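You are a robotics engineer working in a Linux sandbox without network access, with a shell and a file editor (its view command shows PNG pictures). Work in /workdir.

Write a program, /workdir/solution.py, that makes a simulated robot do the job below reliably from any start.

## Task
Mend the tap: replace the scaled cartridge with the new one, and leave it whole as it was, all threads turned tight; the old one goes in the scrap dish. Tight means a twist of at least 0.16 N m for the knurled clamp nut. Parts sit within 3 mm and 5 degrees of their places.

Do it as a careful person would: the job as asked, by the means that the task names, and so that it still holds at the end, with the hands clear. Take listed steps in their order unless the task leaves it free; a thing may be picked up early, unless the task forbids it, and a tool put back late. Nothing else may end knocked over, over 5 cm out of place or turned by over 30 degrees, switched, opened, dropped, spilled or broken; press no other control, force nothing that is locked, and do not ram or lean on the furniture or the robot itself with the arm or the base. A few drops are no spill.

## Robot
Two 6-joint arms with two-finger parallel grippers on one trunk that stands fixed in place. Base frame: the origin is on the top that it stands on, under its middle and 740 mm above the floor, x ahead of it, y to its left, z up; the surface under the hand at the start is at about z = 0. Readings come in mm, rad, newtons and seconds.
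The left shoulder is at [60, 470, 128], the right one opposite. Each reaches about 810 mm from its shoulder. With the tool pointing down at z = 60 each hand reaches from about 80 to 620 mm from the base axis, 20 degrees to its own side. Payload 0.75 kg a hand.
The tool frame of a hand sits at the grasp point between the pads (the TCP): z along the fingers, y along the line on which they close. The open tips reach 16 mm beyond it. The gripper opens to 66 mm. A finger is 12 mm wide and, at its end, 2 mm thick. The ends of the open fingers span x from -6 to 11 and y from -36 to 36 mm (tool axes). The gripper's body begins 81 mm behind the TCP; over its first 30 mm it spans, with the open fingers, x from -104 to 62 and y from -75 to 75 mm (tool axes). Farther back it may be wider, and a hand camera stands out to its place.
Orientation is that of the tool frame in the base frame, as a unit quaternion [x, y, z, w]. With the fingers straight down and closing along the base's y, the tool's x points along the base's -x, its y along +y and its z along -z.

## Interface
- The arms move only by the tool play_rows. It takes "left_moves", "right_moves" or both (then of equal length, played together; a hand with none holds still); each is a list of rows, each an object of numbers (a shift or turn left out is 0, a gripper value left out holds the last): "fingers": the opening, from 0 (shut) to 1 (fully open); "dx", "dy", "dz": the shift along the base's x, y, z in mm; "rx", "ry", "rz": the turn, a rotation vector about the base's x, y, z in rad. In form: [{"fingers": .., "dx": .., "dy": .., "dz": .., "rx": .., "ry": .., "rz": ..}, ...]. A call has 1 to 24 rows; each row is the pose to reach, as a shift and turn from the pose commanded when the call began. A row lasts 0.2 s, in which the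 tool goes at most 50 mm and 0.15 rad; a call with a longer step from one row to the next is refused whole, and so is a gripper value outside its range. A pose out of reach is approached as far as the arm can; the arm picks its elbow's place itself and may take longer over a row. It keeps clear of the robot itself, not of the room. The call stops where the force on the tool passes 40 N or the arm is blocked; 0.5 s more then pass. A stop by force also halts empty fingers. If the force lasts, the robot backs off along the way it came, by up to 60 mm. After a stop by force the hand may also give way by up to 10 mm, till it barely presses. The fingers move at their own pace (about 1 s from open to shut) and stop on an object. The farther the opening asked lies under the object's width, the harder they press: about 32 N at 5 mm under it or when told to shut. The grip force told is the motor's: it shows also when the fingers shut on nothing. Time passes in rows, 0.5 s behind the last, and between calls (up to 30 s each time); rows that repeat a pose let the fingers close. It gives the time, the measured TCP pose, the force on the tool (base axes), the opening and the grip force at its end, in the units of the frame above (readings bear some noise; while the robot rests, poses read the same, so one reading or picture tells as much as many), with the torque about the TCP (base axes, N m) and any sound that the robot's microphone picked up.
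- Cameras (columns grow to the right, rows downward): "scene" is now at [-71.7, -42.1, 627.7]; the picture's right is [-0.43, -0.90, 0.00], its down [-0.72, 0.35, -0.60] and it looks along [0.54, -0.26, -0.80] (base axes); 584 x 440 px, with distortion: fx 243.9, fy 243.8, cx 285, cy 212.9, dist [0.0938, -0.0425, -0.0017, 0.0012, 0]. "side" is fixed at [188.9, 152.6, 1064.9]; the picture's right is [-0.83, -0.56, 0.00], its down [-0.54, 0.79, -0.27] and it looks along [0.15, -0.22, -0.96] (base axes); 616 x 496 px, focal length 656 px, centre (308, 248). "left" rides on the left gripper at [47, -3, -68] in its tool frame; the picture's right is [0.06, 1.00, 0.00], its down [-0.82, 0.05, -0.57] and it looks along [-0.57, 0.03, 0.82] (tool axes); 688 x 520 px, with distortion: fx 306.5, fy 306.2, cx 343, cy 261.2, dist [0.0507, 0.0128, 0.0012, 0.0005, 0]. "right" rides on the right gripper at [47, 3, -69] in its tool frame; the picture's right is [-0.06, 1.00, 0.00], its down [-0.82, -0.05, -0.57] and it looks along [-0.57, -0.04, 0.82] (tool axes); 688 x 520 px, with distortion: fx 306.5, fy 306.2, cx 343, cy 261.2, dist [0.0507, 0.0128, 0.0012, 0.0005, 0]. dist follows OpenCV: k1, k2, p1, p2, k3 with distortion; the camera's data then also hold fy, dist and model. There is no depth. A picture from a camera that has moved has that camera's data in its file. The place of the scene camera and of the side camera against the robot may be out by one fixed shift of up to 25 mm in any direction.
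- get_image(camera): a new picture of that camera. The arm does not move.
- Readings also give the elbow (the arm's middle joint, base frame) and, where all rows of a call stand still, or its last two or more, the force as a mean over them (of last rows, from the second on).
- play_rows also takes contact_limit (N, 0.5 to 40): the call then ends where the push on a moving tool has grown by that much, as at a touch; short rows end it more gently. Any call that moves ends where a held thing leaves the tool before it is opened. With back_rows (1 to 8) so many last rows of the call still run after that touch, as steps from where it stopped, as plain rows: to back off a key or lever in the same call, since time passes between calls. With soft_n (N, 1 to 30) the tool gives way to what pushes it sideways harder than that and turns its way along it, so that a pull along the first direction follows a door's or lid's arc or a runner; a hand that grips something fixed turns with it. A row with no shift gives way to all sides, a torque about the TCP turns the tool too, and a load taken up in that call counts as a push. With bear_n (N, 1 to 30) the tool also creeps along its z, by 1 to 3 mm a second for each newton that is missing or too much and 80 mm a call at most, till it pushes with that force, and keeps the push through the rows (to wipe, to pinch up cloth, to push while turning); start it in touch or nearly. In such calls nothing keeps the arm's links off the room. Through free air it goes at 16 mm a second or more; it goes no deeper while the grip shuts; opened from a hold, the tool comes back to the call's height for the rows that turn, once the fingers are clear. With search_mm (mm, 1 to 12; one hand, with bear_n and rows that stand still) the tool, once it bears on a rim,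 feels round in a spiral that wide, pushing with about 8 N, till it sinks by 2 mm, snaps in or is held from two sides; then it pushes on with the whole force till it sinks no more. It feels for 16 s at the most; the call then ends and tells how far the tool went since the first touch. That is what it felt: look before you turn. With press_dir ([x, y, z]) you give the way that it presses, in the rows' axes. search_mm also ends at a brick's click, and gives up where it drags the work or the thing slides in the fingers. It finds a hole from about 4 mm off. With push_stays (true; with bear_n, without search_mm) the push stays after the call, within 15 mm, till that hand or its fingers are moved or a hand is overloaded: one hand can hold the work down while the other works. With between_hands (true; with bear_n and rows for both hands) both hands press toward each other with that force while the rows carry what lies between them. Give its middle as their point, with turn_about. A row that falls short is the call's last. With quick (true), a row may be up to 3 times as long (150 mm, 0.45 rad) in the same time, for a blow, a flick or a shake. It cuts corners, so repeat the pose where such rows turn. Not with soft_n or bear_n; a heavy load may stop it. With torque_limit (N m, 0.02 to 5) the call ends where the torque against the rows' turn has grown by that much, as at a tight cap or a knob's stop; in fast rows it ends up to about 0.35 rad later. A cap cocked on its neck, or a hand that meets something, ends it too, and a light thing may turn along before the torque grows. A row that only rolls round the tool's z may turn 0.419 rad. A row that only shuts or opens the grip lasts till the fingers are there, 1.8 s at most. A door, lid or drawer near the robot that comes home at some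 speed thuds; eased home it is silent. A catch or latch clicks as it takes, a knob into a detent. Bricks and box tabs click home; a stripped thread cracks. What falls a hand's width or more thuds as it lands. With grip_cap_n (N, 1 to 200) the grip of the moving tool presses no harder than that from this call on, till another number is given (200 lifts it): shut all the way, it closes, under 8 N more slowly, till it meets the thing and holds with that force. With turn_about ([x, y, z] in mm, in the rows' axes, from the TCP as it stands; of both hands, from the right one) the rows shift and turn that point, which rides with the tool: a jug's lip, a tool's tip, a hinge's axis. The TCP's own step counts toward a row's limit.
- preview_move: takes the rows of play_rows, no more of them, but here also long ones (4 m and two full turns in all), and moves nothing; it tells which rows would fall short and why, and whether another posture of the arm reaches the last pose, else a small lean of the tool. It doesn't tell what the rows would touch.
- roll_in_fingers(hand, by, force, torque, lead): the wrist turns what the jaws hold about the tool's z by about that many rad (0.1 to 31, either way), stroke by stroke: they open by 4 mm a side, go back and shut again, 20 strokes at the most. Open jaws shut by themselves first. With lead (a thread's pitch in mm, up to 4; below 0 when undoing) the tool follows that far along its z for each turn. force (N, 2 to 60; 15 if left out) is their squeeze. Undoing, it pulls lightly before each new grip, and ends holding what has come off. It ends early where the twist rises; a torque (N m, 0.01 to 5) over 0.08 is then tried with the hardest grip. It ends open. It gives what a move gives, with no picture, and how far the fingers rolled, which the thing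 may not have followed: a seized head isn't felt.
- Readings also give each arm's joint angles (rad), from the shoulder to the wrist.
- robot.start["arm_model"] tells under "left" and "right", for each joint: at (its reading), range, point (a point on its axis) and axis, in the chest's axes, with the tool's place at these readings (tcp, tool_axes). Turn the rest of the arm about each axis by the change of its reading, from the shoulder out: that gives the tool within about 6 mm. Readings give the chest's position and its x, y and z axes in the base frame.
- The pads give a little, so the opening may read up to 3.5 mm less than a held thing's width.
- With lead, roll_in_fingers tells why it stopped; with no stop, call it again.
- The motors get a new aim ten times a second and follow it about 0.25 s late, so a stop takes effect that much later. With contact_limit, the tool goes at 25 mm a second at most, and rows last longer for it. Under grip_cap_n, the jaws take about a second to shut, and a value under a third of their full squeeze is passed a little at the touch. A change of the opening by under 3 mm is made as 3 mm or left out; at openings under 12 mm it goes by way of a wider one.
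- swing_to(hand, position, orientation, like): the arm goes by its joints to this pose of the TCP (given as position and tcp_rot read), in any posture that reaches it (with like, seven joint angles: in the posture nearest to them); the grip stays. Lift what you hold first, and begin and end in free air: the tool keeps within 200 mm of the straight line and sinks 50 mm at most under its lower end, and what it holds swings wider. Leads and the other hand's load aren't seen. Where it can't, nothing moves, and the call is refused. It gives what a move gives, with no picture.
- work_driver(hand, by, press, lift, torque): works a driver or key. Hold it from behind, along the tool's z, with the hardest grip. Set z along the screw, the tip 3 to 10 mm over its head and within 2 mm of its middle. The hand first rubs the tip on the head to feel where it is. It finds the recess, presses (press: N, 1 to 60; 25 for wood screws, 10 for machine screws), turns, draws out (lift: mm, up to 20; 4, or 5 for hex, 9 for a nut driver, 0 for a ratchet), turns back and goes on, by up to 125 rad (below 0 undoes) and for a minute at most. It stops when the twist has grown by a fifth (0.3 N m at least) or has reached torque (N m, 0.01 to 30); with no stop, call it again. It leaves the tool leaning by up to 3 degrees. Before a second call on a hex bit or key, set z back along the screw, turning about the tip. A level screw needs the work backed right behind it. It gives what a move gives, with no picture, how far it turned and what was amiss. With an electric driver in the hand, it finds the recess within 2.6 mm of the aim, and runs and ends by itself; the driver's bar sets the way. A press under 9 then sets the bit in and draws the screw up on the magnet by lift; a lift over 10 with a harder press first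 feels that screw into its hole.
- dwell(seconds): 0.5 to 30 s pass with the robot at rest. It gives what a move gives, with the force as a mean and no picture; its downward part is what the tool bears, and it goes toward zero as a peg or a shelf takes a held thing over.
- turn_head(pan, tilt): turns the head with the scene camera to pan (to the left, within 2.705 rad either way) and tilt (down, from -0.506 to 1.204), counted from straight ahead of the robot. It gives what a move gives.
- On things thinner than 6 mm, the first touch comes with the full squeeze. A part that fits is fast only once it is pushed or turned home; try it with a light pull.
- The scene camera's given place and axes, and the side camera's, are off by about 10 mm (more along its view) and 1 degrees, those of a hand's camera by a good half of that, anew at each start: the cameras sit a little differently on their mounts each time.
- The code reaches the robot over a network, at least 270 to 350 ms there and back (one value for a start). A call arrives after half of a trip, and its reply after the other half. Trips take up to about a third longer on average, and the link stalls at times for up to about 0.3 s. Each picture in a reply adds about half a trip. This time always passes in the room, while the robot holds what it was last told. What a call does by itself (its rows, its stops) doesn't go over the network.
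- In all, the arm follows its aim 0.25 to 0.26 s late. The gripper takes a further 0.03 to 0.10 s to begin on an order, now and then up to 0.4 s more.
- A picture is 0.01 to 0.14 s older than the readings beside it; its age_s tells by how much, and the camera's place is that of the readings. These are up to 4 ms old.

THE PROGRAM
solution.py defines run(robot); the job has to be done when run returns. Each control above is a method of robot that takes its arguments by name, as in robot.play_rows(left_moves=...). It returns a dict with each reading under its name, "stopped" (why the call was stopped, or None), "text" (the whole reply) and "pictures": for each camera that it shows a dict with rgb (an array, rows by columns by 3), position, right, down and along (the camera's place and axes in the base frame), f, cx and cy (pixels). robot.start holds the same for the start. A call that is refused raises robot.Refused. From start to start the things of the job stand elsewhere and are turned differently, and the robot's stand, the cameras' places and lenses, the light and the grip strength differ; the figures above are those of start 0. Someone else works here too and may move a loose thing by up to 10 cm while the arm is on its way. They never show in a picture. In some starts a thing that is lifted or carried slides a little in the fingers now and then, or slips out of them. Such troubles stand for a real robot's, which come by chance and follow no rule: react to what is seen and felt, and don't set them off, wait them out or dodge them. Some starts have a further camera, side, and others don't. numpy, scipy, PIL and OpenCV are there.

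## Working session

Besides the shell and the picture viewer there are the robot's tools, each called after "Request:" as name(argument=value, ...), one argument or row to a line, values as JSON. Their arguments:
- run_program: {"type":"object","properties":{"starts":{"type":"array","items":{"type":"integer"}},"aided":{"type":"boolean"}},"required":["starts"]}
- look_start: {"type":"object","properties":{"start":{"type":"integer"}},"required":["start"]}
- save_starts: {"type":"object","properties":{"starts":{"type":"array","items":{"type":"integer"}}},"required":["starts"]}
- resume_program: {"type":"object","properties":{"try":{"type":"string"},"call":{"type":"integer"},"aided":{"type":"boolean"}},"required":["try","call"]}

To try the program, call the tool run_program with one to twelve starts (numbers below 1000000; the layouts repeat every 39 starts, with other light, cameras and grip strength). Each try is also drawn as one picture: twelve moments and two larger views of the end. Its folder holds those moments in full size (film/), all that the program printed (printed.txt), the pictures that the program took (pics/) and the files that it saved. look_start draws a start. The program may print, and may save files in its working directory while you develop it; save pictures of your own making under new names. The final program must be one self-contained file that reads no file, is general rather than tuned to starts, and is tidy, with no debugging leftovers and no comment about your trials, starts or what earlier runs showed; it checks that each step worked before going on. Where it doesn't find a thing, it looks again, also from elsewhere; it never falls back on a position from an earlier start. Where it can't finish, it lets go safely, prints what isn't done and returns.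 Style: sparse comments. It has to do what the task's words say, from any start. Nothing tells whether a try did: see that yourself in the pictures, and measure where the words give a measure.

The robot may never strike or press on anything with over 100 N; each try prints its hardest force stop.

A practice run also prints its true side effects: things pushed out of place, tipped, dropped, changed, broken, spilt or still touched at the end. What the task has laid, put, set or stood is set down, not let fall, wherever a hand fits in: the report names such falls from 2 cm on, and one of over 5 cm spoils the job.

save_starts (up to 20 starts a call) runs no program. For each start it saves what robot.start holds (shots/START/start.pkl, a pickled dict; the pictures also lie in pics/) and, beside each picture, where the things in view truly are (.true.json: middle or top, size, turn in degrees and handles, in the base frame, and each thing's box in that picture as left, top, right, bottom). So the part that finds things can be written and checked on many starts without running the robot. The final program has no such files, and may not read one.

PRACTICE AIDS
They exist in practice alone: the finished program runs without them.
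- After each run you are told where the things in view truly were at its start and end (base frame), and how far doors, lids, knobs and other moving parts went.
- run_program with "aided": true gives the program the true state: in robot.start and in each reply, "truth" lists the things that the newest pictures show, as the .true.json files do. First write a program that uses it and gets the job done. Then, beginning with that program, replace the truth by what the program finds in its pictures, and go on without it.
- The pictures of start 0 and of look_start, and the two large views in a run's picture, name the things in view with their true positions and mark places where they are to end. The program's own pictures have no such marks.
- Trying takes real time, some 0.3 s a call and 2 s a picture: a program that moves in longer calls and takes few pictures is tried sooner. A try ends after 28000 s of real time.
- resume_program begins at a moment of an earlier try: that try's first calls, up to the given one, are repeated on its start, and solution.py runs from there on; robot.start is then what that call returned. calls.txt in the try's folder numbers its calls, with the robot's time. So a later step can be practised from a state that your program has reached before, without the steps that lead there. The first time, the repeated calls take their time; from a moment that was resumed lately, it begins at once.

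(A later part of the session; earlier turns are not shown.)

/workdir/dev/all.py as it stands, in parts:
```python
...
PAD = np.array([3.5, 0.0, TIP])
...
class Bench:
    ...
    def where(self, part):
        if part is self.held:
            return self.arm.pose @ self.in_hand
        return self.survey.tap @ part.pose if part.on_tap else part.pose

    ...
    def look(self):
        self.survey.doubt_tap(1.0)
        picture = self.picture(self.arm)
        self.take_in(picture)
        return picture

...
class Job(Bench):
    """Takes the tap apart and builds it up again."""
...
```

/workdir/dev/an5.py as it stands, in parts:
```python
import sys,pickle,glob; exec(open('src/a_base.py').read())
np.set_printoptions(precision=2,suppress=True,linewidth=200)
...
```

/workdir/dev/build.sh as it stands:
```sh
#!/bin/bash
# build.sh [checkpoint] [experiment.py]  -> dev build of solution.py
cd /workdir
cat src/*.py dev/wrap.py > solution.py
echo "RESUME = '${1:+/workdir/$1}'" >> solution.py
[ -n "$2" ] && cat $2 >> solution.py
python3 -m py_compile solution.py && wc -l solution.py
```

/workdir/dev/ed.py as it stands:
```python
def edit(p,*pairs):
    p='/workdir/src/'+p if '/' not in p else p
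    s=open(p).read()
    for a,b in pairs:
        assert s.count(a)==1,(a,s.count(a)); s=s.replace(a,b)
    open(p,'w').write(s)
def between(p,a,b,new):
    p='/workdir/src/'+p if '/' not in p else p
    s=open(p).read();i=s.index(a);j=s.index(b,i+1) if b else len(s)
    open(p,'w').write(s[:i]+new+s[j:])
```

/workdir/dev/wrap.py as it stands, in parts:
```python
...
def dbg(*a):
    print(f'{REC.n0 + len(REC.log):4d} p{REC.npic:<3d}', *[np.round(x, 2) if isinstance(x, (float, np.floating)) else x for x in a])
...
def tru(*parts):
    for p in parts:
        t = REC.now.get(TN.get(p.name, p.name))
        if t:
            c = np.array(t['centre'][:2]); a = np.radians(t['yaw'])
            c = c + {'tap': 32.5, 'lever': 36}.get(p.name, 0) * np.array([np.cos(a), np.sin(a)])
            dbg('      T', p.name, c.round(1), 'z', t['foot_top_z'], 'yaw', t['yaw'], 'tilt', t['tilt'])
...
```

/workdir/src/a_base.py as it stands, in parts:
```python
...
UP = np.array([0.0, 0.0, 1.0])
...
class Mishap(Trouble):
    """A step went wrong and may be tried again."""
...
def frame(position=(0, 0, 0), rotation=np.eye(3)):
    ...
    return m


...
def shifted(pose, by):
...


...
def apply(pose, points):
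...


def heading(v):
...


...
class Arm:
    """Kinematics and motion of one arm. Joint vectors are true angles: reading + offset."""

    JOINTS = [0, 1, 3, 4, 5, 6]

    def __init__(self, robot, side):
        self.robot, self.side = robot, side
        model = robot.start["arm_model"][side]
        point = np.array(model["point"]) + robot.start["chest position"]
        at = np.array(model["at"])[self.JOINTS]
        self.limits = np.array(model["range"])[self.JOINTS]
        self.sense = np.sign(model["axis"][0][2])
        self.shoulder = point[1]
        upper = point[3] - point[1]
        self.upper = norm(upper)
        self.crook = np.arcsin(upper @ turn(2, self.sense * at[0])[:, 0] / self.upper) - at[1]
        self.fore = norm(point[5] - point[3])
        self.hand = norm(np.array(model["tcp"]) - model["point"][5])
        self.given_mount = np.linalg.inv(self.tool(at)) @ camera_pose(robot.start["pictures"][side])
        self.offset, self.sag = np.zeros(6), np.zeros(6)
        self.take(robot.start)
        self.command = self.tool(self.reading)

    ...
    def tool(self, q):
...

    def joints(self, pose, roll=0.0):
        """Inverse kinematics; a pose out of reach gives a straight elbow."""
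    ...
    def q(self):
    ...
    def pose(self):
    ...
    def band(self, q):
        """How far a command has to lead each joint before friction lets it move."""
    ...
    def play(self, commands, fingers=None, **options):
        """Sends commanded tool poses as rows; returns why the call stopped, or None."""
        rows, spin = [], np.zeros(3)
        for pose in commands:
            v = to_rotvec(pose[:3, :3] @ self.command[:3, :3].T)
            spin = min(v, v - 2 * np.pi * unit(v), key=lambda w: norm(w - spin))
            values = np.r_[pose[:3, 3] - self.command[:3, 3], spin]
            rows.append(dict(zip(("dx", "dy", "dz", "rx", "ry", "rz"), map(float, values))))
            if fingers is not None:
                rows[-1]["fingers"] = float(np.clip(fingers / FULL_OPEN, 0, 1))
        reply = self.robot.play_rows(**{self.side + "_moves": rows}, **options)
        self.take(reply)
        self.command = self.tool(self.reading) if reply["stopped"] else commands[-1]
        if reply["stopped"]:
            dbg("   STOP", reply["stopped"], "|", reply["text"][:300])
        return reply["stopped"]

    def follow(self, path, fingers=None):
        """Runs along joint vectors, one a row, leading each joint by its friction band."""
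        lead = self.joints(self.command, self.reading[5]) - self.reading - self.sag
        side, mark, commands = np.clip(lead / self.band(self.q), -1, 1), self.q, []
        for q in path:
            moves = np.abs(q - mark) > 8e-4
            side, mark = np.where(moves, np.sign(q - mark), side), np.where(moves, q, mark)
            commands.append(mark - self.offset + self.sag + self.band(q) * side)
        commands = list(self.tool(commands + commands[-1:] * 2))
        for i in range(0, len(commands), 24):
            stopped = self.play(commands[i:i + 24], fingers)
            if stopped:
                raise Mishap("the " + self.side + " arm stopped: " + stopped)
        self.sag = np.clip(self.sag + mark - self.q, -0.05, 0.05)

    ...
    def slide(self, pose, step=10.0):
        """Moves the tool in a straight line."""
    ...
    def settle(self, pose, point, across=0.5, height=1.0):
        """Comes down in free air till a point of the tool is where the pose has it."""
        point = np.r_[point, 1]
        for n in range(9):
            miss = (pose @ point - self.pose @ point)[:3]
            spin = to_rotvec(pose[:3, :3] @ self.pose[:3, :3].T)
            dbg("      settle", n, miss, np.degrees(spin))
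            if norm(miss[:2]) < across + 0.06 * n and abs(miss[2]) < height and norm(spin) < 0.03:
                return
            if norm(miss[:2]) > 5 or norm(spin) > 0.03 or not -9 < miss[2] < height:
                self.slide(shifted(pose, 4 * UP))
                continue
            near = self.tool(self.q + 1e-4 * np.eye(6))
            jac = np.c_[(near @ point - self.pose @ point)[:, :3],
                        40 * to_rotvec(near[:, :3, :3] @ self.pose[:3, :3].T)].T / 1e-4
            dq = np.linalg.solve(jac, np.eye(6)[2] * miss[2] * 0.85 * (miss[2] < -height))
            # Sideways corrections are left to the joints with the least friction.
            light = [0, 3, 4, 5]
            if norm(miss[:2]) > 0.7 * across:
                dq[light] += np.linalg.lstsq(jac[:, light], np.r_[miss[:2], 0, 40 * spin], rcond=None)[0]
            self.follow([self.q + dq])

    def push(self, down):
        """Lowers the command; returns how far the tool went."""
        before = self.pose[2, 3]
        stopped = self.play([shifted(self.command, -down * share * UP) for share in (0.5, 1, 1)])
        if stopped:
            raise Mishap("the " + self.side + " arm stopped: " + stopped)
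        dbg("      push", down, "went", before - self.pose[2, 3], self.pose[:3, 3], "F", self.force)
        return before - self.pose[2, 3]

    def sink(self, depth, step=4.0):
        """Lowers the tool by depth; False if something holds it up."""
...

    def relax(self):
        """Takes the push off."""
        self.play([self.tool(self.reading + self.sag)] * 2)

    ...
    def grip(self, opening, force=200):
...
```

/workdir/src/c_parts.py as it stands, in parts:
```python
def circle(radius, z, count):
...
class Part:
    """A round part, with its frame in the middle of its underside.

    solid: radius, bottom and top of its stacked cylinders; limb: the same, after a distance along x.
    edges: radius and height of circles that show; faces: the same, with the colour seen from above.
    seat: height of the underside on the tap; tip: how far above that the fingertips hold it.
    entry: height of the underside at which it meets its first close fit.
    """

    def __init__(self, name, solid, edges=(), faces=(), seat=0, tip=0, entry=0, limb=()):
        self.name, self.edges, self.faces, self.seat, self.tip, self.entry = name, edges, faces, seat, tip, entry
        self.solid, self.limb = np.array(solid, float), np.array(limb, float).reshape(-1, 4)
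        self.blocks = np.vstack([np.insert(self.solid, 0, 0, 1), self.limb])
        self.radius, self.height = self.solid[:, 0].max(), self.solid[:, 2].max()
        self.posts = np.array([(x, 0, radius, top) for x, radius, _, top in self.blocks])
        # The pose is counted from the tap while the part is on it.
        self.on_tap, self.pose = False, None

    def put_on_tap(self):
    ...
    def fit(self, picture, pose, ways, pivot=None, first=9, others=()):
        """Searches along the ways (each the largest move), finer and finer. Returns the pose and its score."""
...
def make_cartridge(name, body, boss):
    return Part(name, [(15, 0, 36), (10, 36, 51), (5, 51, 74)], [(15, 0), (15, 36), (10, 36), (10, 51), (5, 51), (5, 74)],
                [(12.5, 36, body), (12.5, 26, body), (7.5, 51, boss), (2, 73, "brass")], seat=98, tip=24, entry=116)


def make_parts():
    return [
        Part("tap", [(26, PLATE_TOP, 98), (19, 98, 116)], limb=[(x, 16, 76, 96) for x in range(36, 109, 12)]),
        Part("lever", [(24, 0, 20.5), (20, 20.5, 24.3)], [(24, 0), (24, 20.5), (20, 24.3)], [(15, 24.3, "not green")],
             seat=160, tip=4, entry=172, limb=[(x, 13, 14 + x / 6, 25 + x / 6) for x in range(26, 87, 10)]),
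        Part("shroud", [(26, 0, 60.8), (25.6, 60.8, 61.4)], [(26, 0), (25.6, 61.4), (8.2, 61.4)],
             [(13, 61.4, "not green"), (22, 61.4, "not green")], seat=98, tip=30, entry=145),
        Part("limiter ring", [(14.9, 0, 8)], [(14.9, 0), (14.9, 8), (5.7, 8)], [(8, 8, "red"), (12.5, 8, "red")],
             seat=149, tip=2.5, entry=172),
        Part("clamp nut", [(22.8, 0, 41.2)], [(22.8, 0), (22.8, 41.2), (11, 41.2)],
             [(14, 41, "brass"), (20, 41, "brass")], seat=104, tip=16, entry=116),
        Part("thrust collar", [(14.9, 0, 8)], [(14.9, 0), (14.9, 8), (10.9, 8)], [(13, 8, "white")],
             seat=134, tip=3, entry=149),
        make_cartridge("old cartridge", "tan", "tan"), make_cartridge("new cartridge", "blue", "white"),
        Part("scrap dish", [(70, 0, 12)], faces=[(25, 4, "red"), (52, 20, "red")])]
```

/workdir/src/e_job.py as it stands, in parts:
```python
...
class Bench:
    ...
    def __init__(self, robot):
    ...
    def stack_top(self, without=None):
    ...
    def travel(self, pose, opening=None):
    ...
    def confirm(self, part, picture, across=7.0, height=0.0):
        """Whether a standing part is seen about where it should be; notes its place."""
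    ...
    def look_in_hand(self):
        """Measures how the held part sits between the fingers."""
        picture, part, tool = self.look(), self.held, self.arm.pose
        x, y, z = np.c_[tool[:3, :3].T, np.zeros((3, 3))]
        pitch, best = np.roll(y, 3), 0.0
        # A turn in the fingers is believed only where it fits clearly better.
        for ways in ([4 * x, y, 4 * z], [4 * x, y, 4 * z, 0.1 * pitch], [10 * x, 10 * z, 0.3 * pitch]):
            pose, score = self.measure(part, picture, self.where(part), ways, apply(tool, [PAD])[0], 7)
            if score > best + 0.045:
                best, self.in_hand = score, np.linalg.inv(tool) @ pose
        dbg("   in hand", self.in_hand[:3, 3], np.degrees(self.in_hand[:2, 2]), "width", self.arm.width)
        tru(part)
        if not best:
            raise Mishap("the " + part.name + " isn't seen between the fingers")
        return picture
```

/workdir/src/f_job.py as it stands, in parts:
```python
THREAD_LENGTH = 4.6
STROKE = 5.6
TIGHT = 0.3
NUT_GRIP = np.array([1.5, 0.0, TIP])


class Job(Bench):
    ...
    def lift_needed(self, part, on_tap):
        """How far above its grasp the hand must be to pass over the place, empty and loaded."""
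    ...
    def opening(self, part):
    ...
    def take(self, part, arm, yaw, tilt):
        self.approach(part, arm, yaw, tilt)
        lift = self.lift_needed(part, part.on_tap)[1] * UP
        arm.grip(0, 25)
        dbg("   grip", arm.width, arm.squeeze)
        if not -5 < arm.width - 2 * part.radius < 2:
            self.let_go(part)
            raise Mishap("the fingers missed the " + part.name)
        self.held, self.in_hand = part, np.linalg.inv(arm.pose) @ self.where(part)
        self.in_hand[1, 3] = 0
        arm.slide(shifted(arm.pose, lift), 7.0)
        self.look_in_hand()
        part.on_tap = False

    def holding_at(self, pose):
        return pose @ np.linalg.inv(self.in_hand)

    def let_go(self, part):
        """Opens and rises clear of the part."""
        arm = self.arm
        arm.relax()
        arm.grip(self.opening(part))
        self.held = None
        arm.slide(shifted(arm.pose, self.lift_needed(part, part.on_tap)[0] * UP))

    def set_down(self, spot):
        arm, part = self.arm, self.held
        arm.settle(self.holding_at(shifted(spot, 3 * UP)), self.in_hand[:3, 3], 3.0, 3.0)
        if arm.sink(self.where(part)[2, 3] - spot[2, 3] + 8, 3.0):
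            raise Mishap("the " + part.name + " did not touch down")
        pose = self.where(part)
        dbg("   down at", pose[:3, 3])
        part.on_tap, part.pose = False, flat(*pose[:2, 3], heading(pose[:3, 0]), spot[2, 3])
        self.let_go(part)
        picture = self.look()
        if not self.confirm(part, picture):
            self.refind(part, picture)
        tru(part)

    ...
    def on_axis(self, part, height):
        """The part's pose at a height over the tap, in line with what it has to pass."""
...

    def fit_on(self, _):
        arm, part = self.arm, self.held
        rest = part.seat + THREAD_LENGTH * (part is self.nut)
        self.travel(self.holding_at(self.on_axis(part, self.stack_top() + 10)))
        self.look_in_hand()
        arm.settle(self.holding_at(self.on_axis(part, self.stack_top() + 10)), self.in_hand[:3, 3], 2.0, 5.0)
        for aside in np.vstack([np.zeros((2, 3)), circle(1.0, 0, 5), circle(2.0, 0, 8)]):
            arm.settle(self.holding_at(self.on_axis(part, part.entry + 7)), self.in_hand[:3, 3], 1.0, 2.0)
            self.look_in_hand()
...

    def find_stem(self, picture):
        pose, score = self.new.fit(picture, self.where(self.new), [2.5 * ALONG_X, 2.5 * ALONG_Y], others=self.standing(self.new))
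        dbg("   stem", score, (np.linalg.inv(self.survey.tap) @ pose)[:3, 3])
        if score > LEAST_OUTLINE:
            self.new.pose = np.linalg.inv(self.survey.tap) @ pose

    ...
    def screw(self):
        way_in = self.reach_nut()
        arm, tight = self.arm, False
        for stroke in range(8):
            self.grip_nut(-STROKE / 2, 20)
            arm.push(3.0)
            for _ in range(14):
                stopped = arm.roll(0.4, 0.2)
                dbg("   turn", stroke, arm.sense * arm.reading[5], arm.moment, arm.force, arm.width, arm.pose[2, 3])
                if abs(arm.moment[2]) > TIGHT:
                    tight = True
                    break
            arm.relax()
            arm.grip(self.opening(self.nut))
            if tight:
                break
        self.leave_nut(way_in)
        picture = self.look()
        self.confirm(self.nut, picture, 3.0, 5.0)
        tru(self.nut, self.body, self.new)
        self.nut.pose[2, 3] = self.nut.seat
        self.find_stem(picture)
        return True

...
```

```bash
cd /workdir/dev && python3 - <<'EOF'
from ed import *
edit('a_base.py',("    JOINTS = [0, 1, 3, 4, 5, 6]\n","    JOINTS = [0, 1, 3, 4, 5, 6]\n    STIFFNESS = 1e3 * np.array([43, 290, 320, 10, 40, 10])\n"))
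between('a_base.py','    def push(self, down):','    def relax(self):','''    def press(self, floor, most, step=4.0):
        """Lowers the tool straight down to a height; False if a push of most newtons doesn't get it there."""
        if self.lag is None:
            self.lag, self.line = 0.0, shifted(self.command, -self.pose[2, 3] * UP)
        while self.pose[2, 3] > floor:
            height = self.pose[2, 3]
            # What holds the tool back is met by bending each joint as an upright push does.
            lever = (height - self.tool(self.q + 1e-4 * np.eye(6))[:, 2, 3]) / 1e-4
            bend = lever / self.STIFFNESS
            load = self.lag / (lever @ bend)
            if load > most or self.force[2] > 33:
                return False
            ahead = min(step, height - floor + 1.5)
            lag = self.lag + ahead
            self.obey([self.joints(shifted(self.line, (height - ahead) * UP), self.q[5]) + load * bend] * 3)
            self.lag = max(0.0, lag + self.pose[2, 3] - height)
            dbg("      press", load, "went", height - self.pose[2, 3], self.pose[:3, 3], "F", self.force)
        return True

''')
edit('a_base.py',('''        commands = list(self.tool(commands + commands[-1:] * 2))
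        for i in range(0, len(commands), 24):
            stopped = self.play(commands[i:i + 24], fingers)
            if stopped:
                raise Mishap("the " + self.side + " arm stopped: " + stopped)
''','''        self.obey(commands + commands[-1:] * 2, fingers)
'''),('''    def follow(self, path, fingers=None):''','''    def obey(self, commands, fingers=None):
        """Sends commanded joint vectors, one a row."""
        for i in range(0, len(commands), 24):
            stopped = self.play(list(self.tool(commands[i:i + 24])), fingers)
            if stopped:
                raise Mishap("the " + self.side + " arm stopped: " + stopped)

    def follow(self, path, fingers=None):'''),
("        rows, spin = [], np.zeros(3)\n","        rows, spin, self.lag = [], np.zeros(3), None\n"),
("        self.offset, self.sag = np.zeros(6), np.zeros(6)\n","        self.offset, self.sag = np.zeros(6), np.zeros(6)\n        self.lag = self.line = None\n"))
EOF
cat > x2.py <<'EOF'
def _x(job):
    REC.job = job
    def f():
        arm,part=job.arm,job.new
        arm.lag=None
        arm.relax()
        arm.play([arm.tool(arm.reading+arm.sag+arm.band(arm.q)*np.array([0,1,1,0,-1,0]))]*2)
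        job.look(); tru(job.new, job.body)
        for most in (10,15,20,25,30):
            ok=arm.press(arm.pose[2,3]-(job.where(part)[2,3]-95),most)
            job.look(); tru(job.new, job.body); dbg(job.where(part)[:3,3])
            if ok: break
        arm.relax()
        arm.grip(48); job.look(); tru(job.new, job.body)
        return True
    return [('x',f)]
Job.steps=_x
EOF
cd .. && dev/build.sh runs/015_start1/st_249.pkl dev/x2.py
```

```text
1424 solution.py
```

Request:
resume_program(
  try="015_start1",
  call=249,
  aided=true,
)

```text
start 1: the program ran to its end; ended at 537 s after 24 calls; force stops 0; side effects: none; picture: runs/017_start1/film.png
truly, at the start (base frame, mm): mixer tap body middle [339.0, 115.0, 62.0], turned -124.0 degrees; new cartridge middle [427.0, -55.0, 45.0], turned 37.0 degrees; chrome shroud middle [321.0, 88.0, 129.0], turned -124.0 degrees; tap lever middle [341.0, 118.0, 179.0], turned -124.0 degrees; scrap dish top [285.0, -200.0, 12.0], turned -90.0 degrees; scrap dish middle [285.0, -200.0, 19.0], turned -90.0 degrees; green work board middle [365.0, 50.0, 4.0], turned -90.0 degrees; leaflet middle [635.0, 50.0, 133.0], turned -90.0 degrees
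truly, at the end (base frame, mm): mixer tap body middle [338.0, 115.0, 62.0], turned -125.0 degrees; new cartridge middle [319.0, 89.0, 135.0], turned 36.0 degrees; thrust collar middle [479.0, 318.0, 12.0], turned -126.0 degrees; heat limiter ring middle [478.0, 229.0, 12.0], turned -126.0 degrees; knurled clamp nut middle [242.0, -40.0, 29.0], turned 30.0 degrees; chrome shroud middle [390.0, 290.0, 39.0], turned -125.0 degrees; tap lever middle [222.0, 231.0, 27.0], turned 57.0 degrees; scaled cartridge middle [287.0, -197.0, 49.0], turned -126.0 degrees; scrap dish top [285.0, -200.0, 12.0], turned -90.0 degrees; green work board middle [365.0, 50.0, 4.0], turned -90.0 degrees; leaflet middle [635.0, 50.0, 133.0], turned -90.0 degrees; scrap dish middle [285.0, -200.0, 19.0], turned -90.0 degrees; peg tray middle [340.0, -460.0, 15.0], turned -90.0 degrees; peg middle [225.0, -450.0, 8.0], turned -100.0 degrees
tap [319.4  88.4] z [8.0, 116.0] yaw -125.0 tilt 0
 253 p1         press 0.0 went 0.23 [325.09  88.84 149.4 ] F [-1.13  2.92 11.99]
 254 p1         press 2.6 went 0.01 [325.19  88.83 149.39] F [-1.42  1.56  9.67]
 255 p1         press 5.34 went -0.0 [325.26  88.88 149.39] F [ 1.01 -1.43 10.85]
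 256 p1         press 8.09 went 0.1 [325.13  88.8  149.28] F [ 1.43 -1.29 12.64]
 257 p2      look 6 6 [326.06  87.11] 54.74 [ 0.89 -0.27  0.06  0.37  0.13 -0.09]
 257 p2         T new cartridge [320.  87.] z [107.0, 181.0] yaw 36.0 tilt 1
 257 p2         T tap [319.4  88.4] z [8.0, 116.0] yaw -125.0 tilt 0
 257 p2   [328.89  83.66 106.18]
 258 p2         press 10.78 went 3.13 [324.08  90.05 146.19] F [ 0.96 -0.36 11.84]
 259 p2         press 11.58 went 3.63 [324.11  89.93 142.56] F [ 2.07 -2.7  16.04]
 260 p2         press 11.89 went 2.13 [323.99  89.91 140.43] F [ 3.29 -3.38 19.36]
 261 p2         press 13.18 went 0.12 [323.93  89.86 140.31] F [ 0.97 -0.86 19.57]
 262 p3      look 8 8 [326.    87.13] 54.6 [ 0.76 -0.11  0.18  0.45  0.2   0.06]
 262 p3         T new cartridge [319.  89.] z [98.0, 172.0] yaw 36.0 tilt 0
 262 p3         T tap [319.4  88.4] z [8.0, 116.0] yaw -125.0 tilt 0
 262 p3   [327.56  85.33  96.97]
 263 p3         press 15.75 went 0.29 [323.95  89.99 139.88] F [ 2.01 -2.46 21.34]
 264 p3         press 17.97 went 0.01 [323.95  90.08 139.88] F [ 3.8  -5.5  23.93]
 265 p4      look 8 8 [325.94  87.06] 54.6 [ 1.04 -0.15  0.2   0.45  0.22 -0.08]
 265 p4         T new cartridge [319.  89.] z [98.0, 172.0] yaw 36.0 tilt 0
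 265 p4         T tap [319.4  88.4] z [8.0, 116.0] yaw -125.0 tilt 0
 265 p4   [327.35  85.31  96.68]
 266 p4         press 20.2 went 0.09 [323.79  90.02 139.78] F [ 3.02 -4.41 22.64]
 267 p4         press 22.37 went 1.41 [323.37  90.73 138.38] F [ 2.82 -4.3  22.43]
 268 p4         press 23.74 went 0.1 [323.35  90.85 138.27] F [ 4.18 -5.33 24.19]
 269 p4         press 24.87 went 1.92 [322.77  91.71 136.35] F [ 3.15 -4.67 23.43]
 270 p5      look 9 9 [326.12  87.36] 54.55 [0.81 0.03 0.3  0.49 0.29 0.07]
 270 p5         T new cartridge [319.  89.] z [98.0, 172.0] yaw 36.0 tilt 0
 270 p5         T tap [319.4  88.4] z [8.0, 116.0] yaw -125.0 tilt 0
 270 p5   [325.96  87.74  92.92]
 273 p6      look 9 9 [326.06  87.16] 54.73 [ 0.24 -0.02  0.15  0.14  0.15  0.02]
 273 p6         T new cartridge [319.  89.] z [98.0, 172.0] yaw 36.0 tilt 0
 273 p6         T tap [319.4  88.4] z [8.0, 116.0] yaw -125.0 tilt 0
real 69 cpu 2 calls 24 pics 6 t 536
```

```bash
cd /workdir/dev && python3 - <<'EOF'
from ed import *
between('a_base.py','    def press(self, floor, most, step=4.0):','    def relax(self):','''    def drive(self, way, longest=4.0):
        """Goes straight up (1) or down (-1) step by step, and yields the force that holds the tool back."""
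        line, lag, load, step = shifted(self.command, -self.pose[2, 3] * UP), 0.0, 0.0, min(4.0, longest)
        while True:
            height = self.pose[2, 3]
            # The lag is taken up by bending each joint as an upright force does, so nothing pushes sideways.
            lever = way * (self.tool(self.q + 1e-4 * np.eye(6))[:, 2, 3] - height) / 1e-4
            bend = lever / self.STIFFNESS
            self.obey([self.joints(shifted(line, (height + way * step * share) * UP), self.q[5]) + load * bend
                       for share in (0.5, 1, 1)])
            lag = max(0.0, lag + step - way * (self.pose[2, 3] - height))
            load, step = lag / (lever @ bend), min(2 * step if lag < 2.5 else 3.5, longest)
            dbg("      drive", load, "went", height - self.pose[2, 3], self.pose[:3, 3], "F", self.force, self.width)
            yield max(load, abs(self.force[2]) - 6)

''')
edit('a_base.py',("        rows, spin, self.lag = [], np.zeros(3), None\n","        rows, spin = [], np.zeros(3)\n"),
("        self.lag = self.line = None\n",""),
("across + 0.06 * n","across + 0.08 * n"),
("dq[light] += np.linalg.lstsq(jac[:, light], np.r_[miss[:2], 0, 40 * spin], rcond=None)[0]","dq[light] += 0.8 * np.linalg.lstsq(jac[:, light], np.r_[miss[:2], 0, 40 * spin], rcond=None)[0]"))
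edit('e_job.py',("if score > best + 0.045:","if score > best + 0.015 + 0.25 / part.height:"))
edit('c_parts.py',("def __init__(self, name, solid, edges=(), faces=(), seat=0, tip=0, entry=0, limb=()):","def __init__(self, name, solid, edges=(), faces=(), seat=0, tip=0, entry=0, ledge=None, limb=()):"),
("        self.solid, self.limb = np.array","        self.ledge = ledge\n        self.solid, self.limb = np.array"),
("    entry: height of the underside at which it meets its first close fit.\n","    entry: height of the underside at which it meets its first close fit.\n    ledge: radius and height at which fingertips can push it down.\n"),
("seat=98, tip=24, entry=116)","\n                seat=98, tip=24, entry=116, ledge=(12, 36))"),
("seat=160, tip=4, entry=172, limb","seat=160, tip=4, entry=172, ledge=(8, 24.3), limb"),
("seat=98, tip=30, entry=145)","seat=98, tip=30, entry=145, ledge=(15, 61.4))"),
("seat=149, tip=2.5, entry=172)","seat=149, tip=2.5, entry=172, ledge=(9, 8))"),
("seat=134, tip=3, entry=149)","seat=134, tip=3, entry=149, ledge=(12, 8))"),
('(2, 73, "brass")], \n','(2, 73, "brass")],\n'))
edit('f_job.py',("TIGHT = 0.3\n","TIGHT = 0.3\nFIRM = 28.0\n"),
('''        lift = self.lift_needed(part, part.on_tap)[1] * UP
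        arm.grip(0, 25)
''','''        lift = self.lift_needed(part, part.on_tap)[1] * UP
        arm.grip(0, 25 if part.height < 10 else 200)
'''),
('''        arm.slide(shifted(arm.pose, lift), 7.0)
        self.look_in_hand()
''','''        above = shifted(arm.pose, lift)
        if part.on_tap:
            self.pull_off(part)
        arm.slide(above, 7.0)
        self.look_in_hand()
'''),
('''    def holding_at(self, pose):''','''    def pull_off(self, part):
        self.arm.slide(shifted(self.arm.pose, 1.5 * UP))
        for load in self.arm.drive(1, 8.0):
            if self.where(part)[2, 3] > min(part.entry, part.seat + 18):
                return
            if load > FIRM + 2:
                raise Mishap("the " + part.name + " won't come off")

    def holding_at(self, pose):'''),
('''        arm.settle(self.holding_at(shifted(spot, 3 * UP)), self.in_hand[:3, 3], 3.0, 3.0)
        if arm.sink(self.where(part)[2, 3] - spot[2, 3] + 8, 3.0):
            raise Mishap("the " + part.name + " did not touch down")
''','''        self.hover(shifted(spot, 3 * UP), 3.0, 3.0)
        for load in arm.drive(-1, 3.0):
            gap = self.where(part)[2, 3] - spot[2, 3]
            if load > 3 + 5 * (gap > 2.5):
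                break
            if gap < -8:
                raise Mishap("the " + part.name + " did not touch down")
'''),
('''    def let_go(self, part):''','''    def hover(self, pose, across, height):
        """Brings the held part to a pose in free air."""
        self.arm.settle(self.holding_at(pose), self.in_hand[:3, 3], across, height)

    def let_go(self, part):'''),
("            arm.push(3.0)\n","            next(arm.drive(-1, 3.0))\n"))
between('f_job.py','    def fit_on(self, _):','    def find_stem(self, picture):','''    def rest(self, part):
        """The height at which a part comes to rest when it is put on."""
        return part.seat + THREAD_LENGTH * (part is self.nut)

    def push_on(self, part):
        """Lowers the held part onto the tap; False if it lands on a rim."""
        sliding = 0.0
        for load in self.arm.drive(-1, 8.0 if part is self.shroud else 4.0):
            height = self.where(part)[2, 3]
            if height > part.entry - 3:
                if load > 11:
                    return False
            elif height > self.rest(part) + 1.5 and part.ledge:
                sliding = load
                if load > FIRM:
                    return True
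            elif load > min(sliding + 5, FIRM) or height < part.seat - 3:
                return True

    def fit_on(self, _):
        arm, part = self.arm, self.held
        self.travel(self.holding_at(self.on_axis(part, self.stack_top() + 10)))
        self.look_in_hand()
        self.hover(self.on_axis(part, self.stack_top() + 10), 2.0, 5.0)
        for aside in np.vstack([np.zeros((2, 3)), circle(1.0, 0, 5), circle(2.0, 0, 8)]):
            self.hover(self.on_axis(part, part.entry + 8), 1.2, 2.5)
            self.look_in_hand()
            self.hover(shifted(self.on_axis(part, part.entry + 3.5), aside), 0.4, 2.0)
            if self.push_on(part):
                break
            self.look()
            tru(part, self.body, self.new)
            arm.relax()
            arm.slide(shifted(arm.pose, (part.entry + 12 - self.where(part)[2, 3]) * UP))
        else:
            raise Mishap("the " + part.name + " won't go on")
        height = max(self.where(part)[2, 3], self.rest(part))
        part.put_on_tap()
        part.pose[2, 3] = height
        self.let_go(part)
        self.check_seat(part)

    def check_seat(self, part):
        """Makes sure that a part sits in its place, pushing it down if it stands proud."""
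        for pushes in range(3):
            picture = self.look()
            if not self.confirm(part, picture, 4.0, 8.0):
                raise Mishap("the " + part.name + " isn't seen on the tap")
            tru(part, self.body, self.new)
            if part.pose[2, 3] < self.rest(part) + 2 or not part.ledge or pushes == 2:
                break
            self.push_down(part)
        if abs(part.pose[2, 3] - self.rest(part)) > 3 or abs(heading(part.pose[:3, 0])) > 0.06:
            raise Mishap("the " + part.name + " isn't in its place")
        part.pose[2, 3] = self.rest(part)
        self.confirm(part, picture, 2.0)
        self.find_stem(picture)

    def push_down(self, part):
        """Pushes a part to its seat with the fingertips."""
        arm, (radius, height) = self.arm, part.ledge
        above = arm.pose
        arm.grip(2 * radius - 1)
        ledge = self.where(part)[:3, 3] + height * UP
        arm.settle(frame(ledge + 6 * UP - above[:3, :3] @ PAD, above[:3, :3]), PAD, 0.5, 2.5)
        for load in arm.drive(-1):
            if load > FIRM or apply(arm.pose, [PAD])[0, 2] < part.seat + height - 4:
                break
        part.pose[2, 3] = part.seat
        arm.relax()
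        arm.slide(above)
        arm.grip(self.opening(part))

''')
EOF
cd .. && dev/build.sh runs/015_start1/ck08_216.pkl
```

```text
1464 solution.py
```

Request:
resume_program(
  try="015_start1",
  call=216,
  aided=true,
)

```text
start 1: the program ran to its end; ended at 944 s after 291 calls; force stops 0; side effects: mixer lever is still touched; picture: runs/018_start1/film.png
truly, at the start (base frame, mm): mixer tap body middle [339.0, 115.0, 62.0], turned -124.0 degrees; new cartridge middle [427.0, -55.0, 45.0], turned 37.0 degrees; chrome shroud middle [321.0, 88.0, 129.0], turned -124.0 degrees; tap lever middle [341.0, 118.0, 179.0], turned -124.0 degrees; scrap dish top [285.0, -200.0, 12.0], turned -90.0 degrees; scrap dish middle [285.0, -200.0, 19.0], turned -90.0 degrees; green work board middle [365.0, 50.0, 4.0], turned -90.0 degrees; leaflet middle [635.0, 50.0, 133.0], turned -90.0 degrees
truly, at the end (base frame, mm): mixer tap body middle [337.0, 117.0, 62.0], turned -125.0 degrees; new cartridge middle [318.0, 91.0, 135.0], turned 35.0 degrees; thrust collar middle [318.0, 91.0, 138.0], turned 117.0 degrees; heat limiter ring middle [317.0, 91.0, 153.0], turned -126.0 degrees; knurled clamp nut middle [318.0, 90.0, 125.0], turned 40.0 degrees; chrome shroud middle [318.0, 90.0, 130.0], turned -127.0 degrees; tap lever middle [338.0, 120.0, 198.0], turned -126.0 degrees; scaled cartridge middle [286.0, -197.0, 49.0], turned -126.0 degrees; scrap dish top [285.0, -200.0, 12.0], turned -90.0 degrees; green work board middle [365.0, 50.0, 4.0], turned -90.0 degrees; peg tray middle [340.0, -460.0, 15.0], turned -90.0 degrees; peg middle [225.0, -450.0, 8.0], turned -100.0 degrees; leaflet middle [635.0, 50.0, 133.0], turned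 -90.0 degrees; scrap dish middle [285.0, -200.0, 19.0], turned -90.0 degrees
in -179.66 at [250.1  260.27   8.  ]
 495 p38        T lever [241.6 261.2] z [8.0, 46.0] yaw 57.0 tilt 0
Trying again: the lever has been moved
 495 p38  == 14 fit the lever t 914 real 672
 495 p38   plan lever True left [27.18  0.  ] [326.09  89.41 160.  ]
 497 p39     look 12 14 [326.57  88.05] 54.52 [-0.71 -0.05  0.01 -0.43 -0.03  0.35]
 497 p39     measure lever outline 0.58 colour 1.0 [-0.33 -0.81  0.  ] tilt [0. 0.] spin 0.84 at [249.77 259.46   8.  ]
 497 p39        T lever [241.6 261.2] z [8.0, 46.0] yaw 57.0 tilt 0
 497 p39        settle 0 [-0.56 -1.49  0.5 ] [ 0.02 -0.   -0.3 ]
 497 p39        settle 0 [ -0.56  -1.49 -80.5 ] [ 0.02 -0.   -0.3 ]
 498 p39        settle 1 [ 0.23  0.94 -4.39] [ 0.16 -0.13  0.19]
 499 p39        settle 2 [-0.12  0.09 -1.92] [0.04 0.11 0.43]
 500 p39        settle 3 [ 0.02 -0.01  0.38] [-0.02  0.09  0.5 ]
 501 p40     look 0 0 [326.53  88.11] 54.51 [-0.75 -1.24 -0.08 -0.48  0.44  0.58]
 501 p40     measure lever outline 0.57 colour 1.0 [ 0.08 -0.43  0.  ] tilt [0. 0.] spin 0.18 at [249.84 259.03   8.  ]
 501 p40        settle 0 [ 0.11 -0.46  0.05] [0.01 0.13 0.48]
 502 p40     grip 46.1 32.8
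 504 p41     look 8 14 [326.43  88.18] 54.43 [-0.79 -0.33  0.05 -0.44  0.22  0.47]
 504 p41     measure lever outline 0.57 colour 0.96 [-0.17 -0.04  0.29] tilt [ 0.21 -0.36] spin 1.1 at [249.66 260.23  85.06]
 504 p41     measure lever outline 0.58 colour 1.0 [-0.01  0.01  0.06] tilt [ 0.27 -0.34] spin 0.05 at [249.65 260.24  85.13]
 504 p41     measure lever outline 0.58 colour 1.0 [-0.   -0.    0.06] tilt [ 0.27 -0.34] spin 0.05 at [249.65 260.23  85.12]
 504 p41     in hand [ 4.28  0.04 19.08] [-0.38 -0.01] width 46.1
 504 p41        T lever [241.6 262.2] z [85.0, 123.0] yaw 57.0 tilt 0
 507 p42     look 17 17 [325.7  88.7] 54.37 [-0.12 -0.06 -0.23 -0.15 -0.26 -0.05]
 507 p42     measure lever outline 0.7 colour 1.0 [ 0.03 -0.06  0.04] tilt [-0.06 -0.33] spin None at [325.19  89.25 179.65]
 507 p42     measure lever outline 0.7 colour 1.0 [ 0.11 -0.04  0.11] tilt [-0.38 -0.46] spin None at [325.27  89.27 179.72]
 507 p42     measure lever outline 0.7 colour 1.0 [0.12 0.05 0.22] tilt [-0.34 -0.45] spin None at [325.29  89.36 179.82]
 507 p42     in hand [ 4.28  0.04 19.08] [-0.38 -0.01] width 46.1
 507 p42        T lever [316.8  90.9] z [179.0, 218.0] yaw -126.0 tilt 1
Trying again: the lever isn't seen between the fingers
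Stopped: still holding
Not done: fit the lever; take the hands away
real 704 cpu 15 calls 291 pics 42 t 943
```

```bash
cd /workdir; grep -v -e settle -e "look " -e measure runs/018_start1/printed.txt | cut -c1-150 | sed -n 1,125p
```

```text
 216 p0   == 8 fit the new cartridge t 448 real 0
 216 p0    plan new cartridge True left [-54.76  27.  ] [326.45  87.75  98.  ]
 220 p1         T new cartridge [427. -55.] z [8.0, 82.0] yaw 37.0 tilt 0
 233 p2      grip 28.5 33.3
 235 p3      in hand [14.39  0.   39.73] [-26.35   0.15] width 28.5
 235 p3         T new cartridge [426. -55.] z [88.0, 162.0] yaw 37.0 tilt 1
 237 p4      in hand [14.87  0.04 39.43] [-26.35   0.15] width 28.5
 237 p4         T new cartridge [316.  88.] z [133.0, 207.0] yaw 36.0 tilt 0
 240 p5      in hand [14.98 -0.01 39.4 ] [-26.35   0.15] width 28.5
 240 p5         T new cartridge [318.  91.] z [125.0, 200.0] yaw 36.0 tilt 1
 242 p5         drive 0.03 went 3.95 [322.41  91.55 158.6 ] F [0.4 0.4 2.5] 28.5
 243 p5         drive 0.0 went 4.06 [323.07  90.46 154.54] F [1.6 0.  3.8] 28.5
 244 p5         drive 2.09 went 1.05 [323.54  90.09 153.5 ] F [ 0.9 -1.   8.5] 28.5
 245 p5         drive 4.55 went 0.0 [323.54  90.09 153.5 ] F [-2.   1.1  6.4] 28.5
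 246 p5         drive 6.2 went 1.14 [323.34  90.55 152.35] F [ 0.4 -0.1  9.9] 28.5
 247 p5         drive 7.79 went 1.31 [323.41  90.61 151.04] F [ 2.3 -3.2 11.1] 28.5
 248 p5         drive 8.75 went 2.17 [323.48  90.64 148.87] F [ 3.  -4.  12.8] 28.5
 249 p5         drive 10.52 went 1.07 [323.49  90.64 147.8 ] F [ 3.7 -5.7 15.3] 28.5
 250 p5         drive 12.79 went 0.29 [323.5   90.64 147.51] F [ 2.8 -4.9 16.5] 28.5
 251 p5         drive 15.2 went 0.1 [323.5   90.72 147.41] F [ 4.4 -6.7 17.8] 28.5
 252 p5         drive 17.1 went 0.85 [323.4   90.99 146.56] F [ 6.  -8.7 17.2] 28.5
 253 p5         drive 18.68 went 1.38 [323.35  91.27 145.18] F [ 7.6 -8.4 20.8] 28.5
 254 p5         drive 20.13 went 1.57 [323.25  91.67 143.61] F [  7.5 -10.5  20.1] 28.5
 255 p5         drive 21.0 went 2.35 [322.92  92.15 141.26] F [ 6.8 -7.2 20.6] 28.5
 256 p5         drive 22.77 went 1.33 [323.18  92.01 139.93] F [ 6.4 -6.8 25.6] 28.5
 257 p5         drive 25.23 went 0.01 [323.16  91.99 139.93] F [  8.4 -10.5  29.7] 28.5
 261 p6         T new cartridge [318.  90.] z [98.0, 174.0] yaw 36.0 tilt 3
 261 p6         T tap [319.4  89.4] z [8.0, 116.0] yaw -125.0 tilt 0
 261 p6         T new cartridge [318.  90.] z [98.0, 174.0] yaw 36.0 tilt 3
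 261 p6      stem 0.59 [ 0.5   0.87 98.  ]
 261 p6   == 9 fit the thrust collar t 524 real 102
 261 p6    plan thrust collar True left [-79.85   4.  ] [325.16  88.77 134.  ]
 263 p7         T thrust collar [479. 318.] z [8.0, 16.0] yaw -126.0 tilt 0
 268 p8      grip 28.3 22.7
 270 p9      in hand [ 2.05  0.06 20.02] [-4.11 -0.11] width 28.3
 270 p9         T thrust collar [479. 318.] z [86.0, 95.0] yaw -126.0 tilt 0
 272 p10     in hand [ 1.48  0.24 20.75] [-4.11 -0.11] width 28.3
 272 p10        T thrust collar [317.  90.] z [183.0, 192.0] yaw -125.0 tilt 0
 275 p11     in hand [ 1.36  0.08 21.16] [-4.11 -0.11] width 28.3
 275 p11        T thrust collar [317.  91.] z [157.0, 165.0] yaw -126.0 tilt 0
 279 p11        drive 1.09 went 2.85 [325.51  88.23 171.03] F [ 6.8 -9.8  2.8] 28.3
 280 p11        drive 0.0 went 5.47 [324.72  89.52 165.56] F [  8.5 -11.8   3.3] 28.3
 281 p11        drive 1.85 went 2.05 [324.65  88.75 163.51] F [ 4.6 -7.3  1.8] 28.3
 282 p11        drive 1.26 went 4.61 [324.49  89.11 158.89] F [  8.6 -10.9   1.2] 28.3
 283 p11        drive 2.61 went 2.58 [324.65  88.86 156.32] F [ 6.9 -8.5  3.1] 28.3
 284 p11        drive 5.1 went 0.87 [324.8   88.89 155.45] F [ 5.8 -7.3  2.7] 28.3
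 285 p11        drive 7.96 went 0.47 [324.69  89.1  154.98] F [  6.5 -10.    7.5] 28.3
 289 p12        T thrust collar [317.  91.] z [134.0, 144.0] yaw -125.0 tilt 4
 289 p12        T tap [319.4  89.4] z [8.0, 116.0] yaw -125.0 tilt 0
 289 p12        T new cartridge [318.  90.] z [98.0, 174.0] yaw 36.0 tilt 4
 289 p12     stem 0.63 [ 0.91  2.03 98.  ]
 289 p12  == 10 fit the clamp nut t 574 real 165
 289 p12   plan clamp nut True left [-69.76   0.  ] [326.16  88.05 104.  ]
 291 p13     search 15 95 [ 295.61 -176.16] [ 294.  -218.     7.9]
 291 p13        T clamp nut [242. -40.] z [8.0, 49.0] yaw 30.0 tilt 0
 304 p14     grip 44.5 32.9
 306 p15     search 22 89 [ 295.27 -182.59] [ 300.  -236.     7.9]
 306 p15     in hand [ 4.84  0.21 31.43] [-0.04  0.06] width 44.5
 306 p15        T clamp nut [243. -39.] z [83.0, 125.0] yaw 30.0 tilt 1
 308 p16     in hand [ 4.11  0.21 31.98] [-0.04  0.06] width 44.5
 308 p16        T clamp nut [318.  87.] z [183.0, 225.0] yaw 30.0 tilt 0
 312 p17     in hand [ 5.    0.12 31.53] [-1.06  0.06] width 44.5
 312 p17        T clamp nut [318.  89.] z [125.0, 167.0] yaw 30.0 tilt 0
 315 p17        drive 1.36 went 2.58 [328.52  83.64 146.62] F [ 0.9 -1.5  3.3] 44.5
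 316 p17        drive 2.83 went 2.47 [328.29  84.12 144.15] F [ 0.9 -1.4  3.6] 44.5
 317 p17        drive 3.67 went 2.63 [328.12  83.9  141.52] F [ 3.3 -4.6 11.4] 44.5
 321 p18        T clamp nut [319.  89.] z [109.0, 150.0] yaw 31.0 tilt 0
 321 p18        T tap [319.4  89.4] z [8.0, 116.0] yaw -125.0 tilt 0
 321 p18        T new cartridge [318.  90.] z [98.0, 173.0] yaw 36.0 tilt 2
 321 p18     stem 0.67 [ 0.6   1.08 98.  ]
 321 p18  == 11 tighten the clamp nut t 628 real 227
 323 p19        T clamp nut [319.  89.] z [109.0, 150.0] yaw 31.0 tilt 0
 330 p21        T clamp nut [319.  89.] z [109.0, 150.0] yaw 31.0 tilt 0
 330 p21        T tap [319.4  89.4] z [8.0, 116.0] yaw -125.0 tilt 0
 336 p21     grip 44.1 18.7 [0.04 0.07 0.03]
 337 p21        drive 2.73 went 0.21 [326.45  88.05 136.54] F [ 3.2 -3.5 10.9] 43.9
 338 p21     turn 0 -2.41 [0.17 0.33 0.05] [0.2 0.2 7.5] 43.9 136.45
 339 p21     turn 0 -2.01 [0.14 0.23 0.07] [ 3.3 -2.1  9.8] 43.9 136.36
 340 p21     turn 0 -1.61 [0.18 0.3  0.09] [ 5.1 -5.1 11.9] 43.9 136.13
 341 p21     turn 0 -1.21 [0.12 0.03 0.05] [-0.8  1.4  5.4] 43.9 136.15
 342 p21     turn 0 -0.81 [0.2  0.23 0.04] [ 4.7 -6.2 12. ] 43.9 135.84
 343 p21     turn 0 -0.41 [-0.22  0.14  0.06] [-0.7  1.1  4. ] 43.9 135.84
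 344 p21     turn 0 -0.01 [-0.28  0.16  0.08] [-2.3  1.9  3. ] 43.9 135.69
 345 p21     turn 0 0.39 [-0.09  0.43  0.09] [ 2.4 -4.   4.5] 43.9 135.47
 346 p21     turn 0 0.79 [-0.3   0.25  0.08] [ 0.9 -1.7  1.9] 43.9 135.37
 347 p21     turn 0 1.19 [-0.2   0.25  0.06] [ 1.8 -3.   5.9] 43.9 135.37
 348 p21     turn 0 1.59 [0.22 0.3  0.09] [ 4.8 -7.7 10.8] 43.9 135.2
 349 p21     turn 0 1.99 [-0.41 -0.06  0.05] [-1.9  2.4  2.2] 43.9 135.02
 350 p21     turn 0 2.4 [-0.5  -0.1   0.07] [-4.3  6.6  1.2] 43.9 134.92
 351 p21     turn 0 2.79 [-0.08  0.28  0.07] [ 3.8 -5.5  7.3] 43.9 134.6
 355 p22        T clamp nut [319.  89.] z [107.0, 148.0] yaw 72.0 tilt 0
 355 p22        T tap [319.4  89.4] z [8.0, 116.0] yaw -125.0 tilt 0
 361 p22     grip 45.0 18.7 [-0.14 -0.27  0.  ]
 362 p22        drive 2.94 went 0.0 [326.39  89.2  133.78] F [ 1.5 -2.9 -0.6] 45.0
 363 p22     turn 1 -2.42 [0.01 0.12 0.07] [ 2.5 -3.4  2.3] 45.0 133.57
 364 p22     turn 1 -2.01 [0.36 0.23 0.06] [ 4.3 -5.3  0.6] 45.0 133.49
 365 p22     turn 1 -1.61 [0.37 0.07 0.02] [ 1.2 -1.9 -0.1] 45.0 133.54
 366 p22     turn 1 -1.21 [0.16 0.1  0.05] [ 4.3 -7.  -0.5] 45.0 133.48
 367 p22     turn 1 -0.82 [ 0.19 -0.06  0.01] [ 3.9 -3.6 -1. ] 45.0 133.3
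 368 p22     turn 1 -0.41 [-0.25 -0.14  0.05] [ 0.6 -0.7  0.3] 44.9 133.58
 369 p22     turn 1 -0.01 [-0.32 -0.06  0.06] [ 3.6 -4.9  0.1] 44.9 133.58
 370 p22     turn 1 0.38 [-0.24 -0.07  0.07] [ 0.4 -1.5 -0.1] 44.9 133.56
 371 p22     turn 1 0.78 [-0.24 -0.19  0.07] [ 1.  -1.5  0.2] 44.6 133.54
 372 p22     turn 1 1.19 [-0.14  0.02  0.07] [ 2.1 -3.8  0. ] 44.5 133.44
 373 p22     turn 1 1.59 [-0.2  -0.26  0.03] [ 2.7 -4.9  0.1] 44.5 133.33
 374 p22     turn 1 1.98 [-0.32 -0.1   0.03] [-2.4  2.4  0.1] 44.5 133.22
 375 p22     turn 1 2.39 [0.05 0.23 0.05] [ 4.3 -7.   3.6] 44.5 133.09
 376 p22     turn 1 2.79 [0.05 0.24 0.08] [ 4.3 -7.7  3.9] 44.3 132.9
 381 p23        T clamp nut [319.  89.] z [106.0, 147.0] yaw 108.0 tilt 0
 381 p23        T tap [318.4  89.4] z [8.0, 116.0] yaw -125.0 tilt 0
 385 p23     grip 45.2 19.7 [-0.25 -0.12  0.01]
 386 p23        drive 2.95 went 0.0 [326.28  88.61 136.71] F [1.2 0.4 5.2] 45.2
 387 p23     turn 2 -2.4 [ 0.11 -0.16  0.02] [-2.9  5.2  2.6] 45.2 136.66
 388 p23     turn 2 -2.0 [-0.12 -0.16  0.04] [-2.9  3.3  6.3] 45.2 136.39
 389 p23     turn 2 -1.6 [0.27 0.07 0.08] [0.  0.1 3.2] 45.2 136.31
 390 p23     turn 2 -1.2 [0.32 0.   0.06] [0.5 0.6 0.4] 45.2 136.35
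 391 p23     turn 2 -0.8 [ 0.33 -0.09  0.08] [-1.2  0.   1.3] 45.2 136.19
 392 p23     turn 2 -0.4 [ 0.22 -0.07  0.03] [ 1.2 -4.2  1.5] 45.2 136.0
 393 p23     turn 2 -0.0 [-0.22  0.03  0.08] [ 0.9 -3.1  2.6] 45.2 135.9
 394 p23     turn 2 0.4 [-0.19  0.    0.03] [ 2.6 -4.3  4.3] 45.2 135.71
 395 p23     turn 2 0.8 [-0.1  -0.19  0.03] [ 0.8 -2.8  5.9] 45.2 135.52
 396 p23     turn 2 1.2 [-0.37 -0.09  0.08] [-0.6  0.4  1.9] 45.2 135.48
 397 p23     turn 2 1.6 [-0.29 -0.11  0.06] [ 0.4 -1.4  6.4] 45.2 135.45
 398 p23     turn 2 1.99 [-0.24  0.08  0.1 ] [ 1.1 -1.7  5.4] 45.2 135.44
 399 p23     turn 2 2.4 [-0.37 -0.14  0.06] [-3.9  4.9  0.2] 45.2 135.32
```

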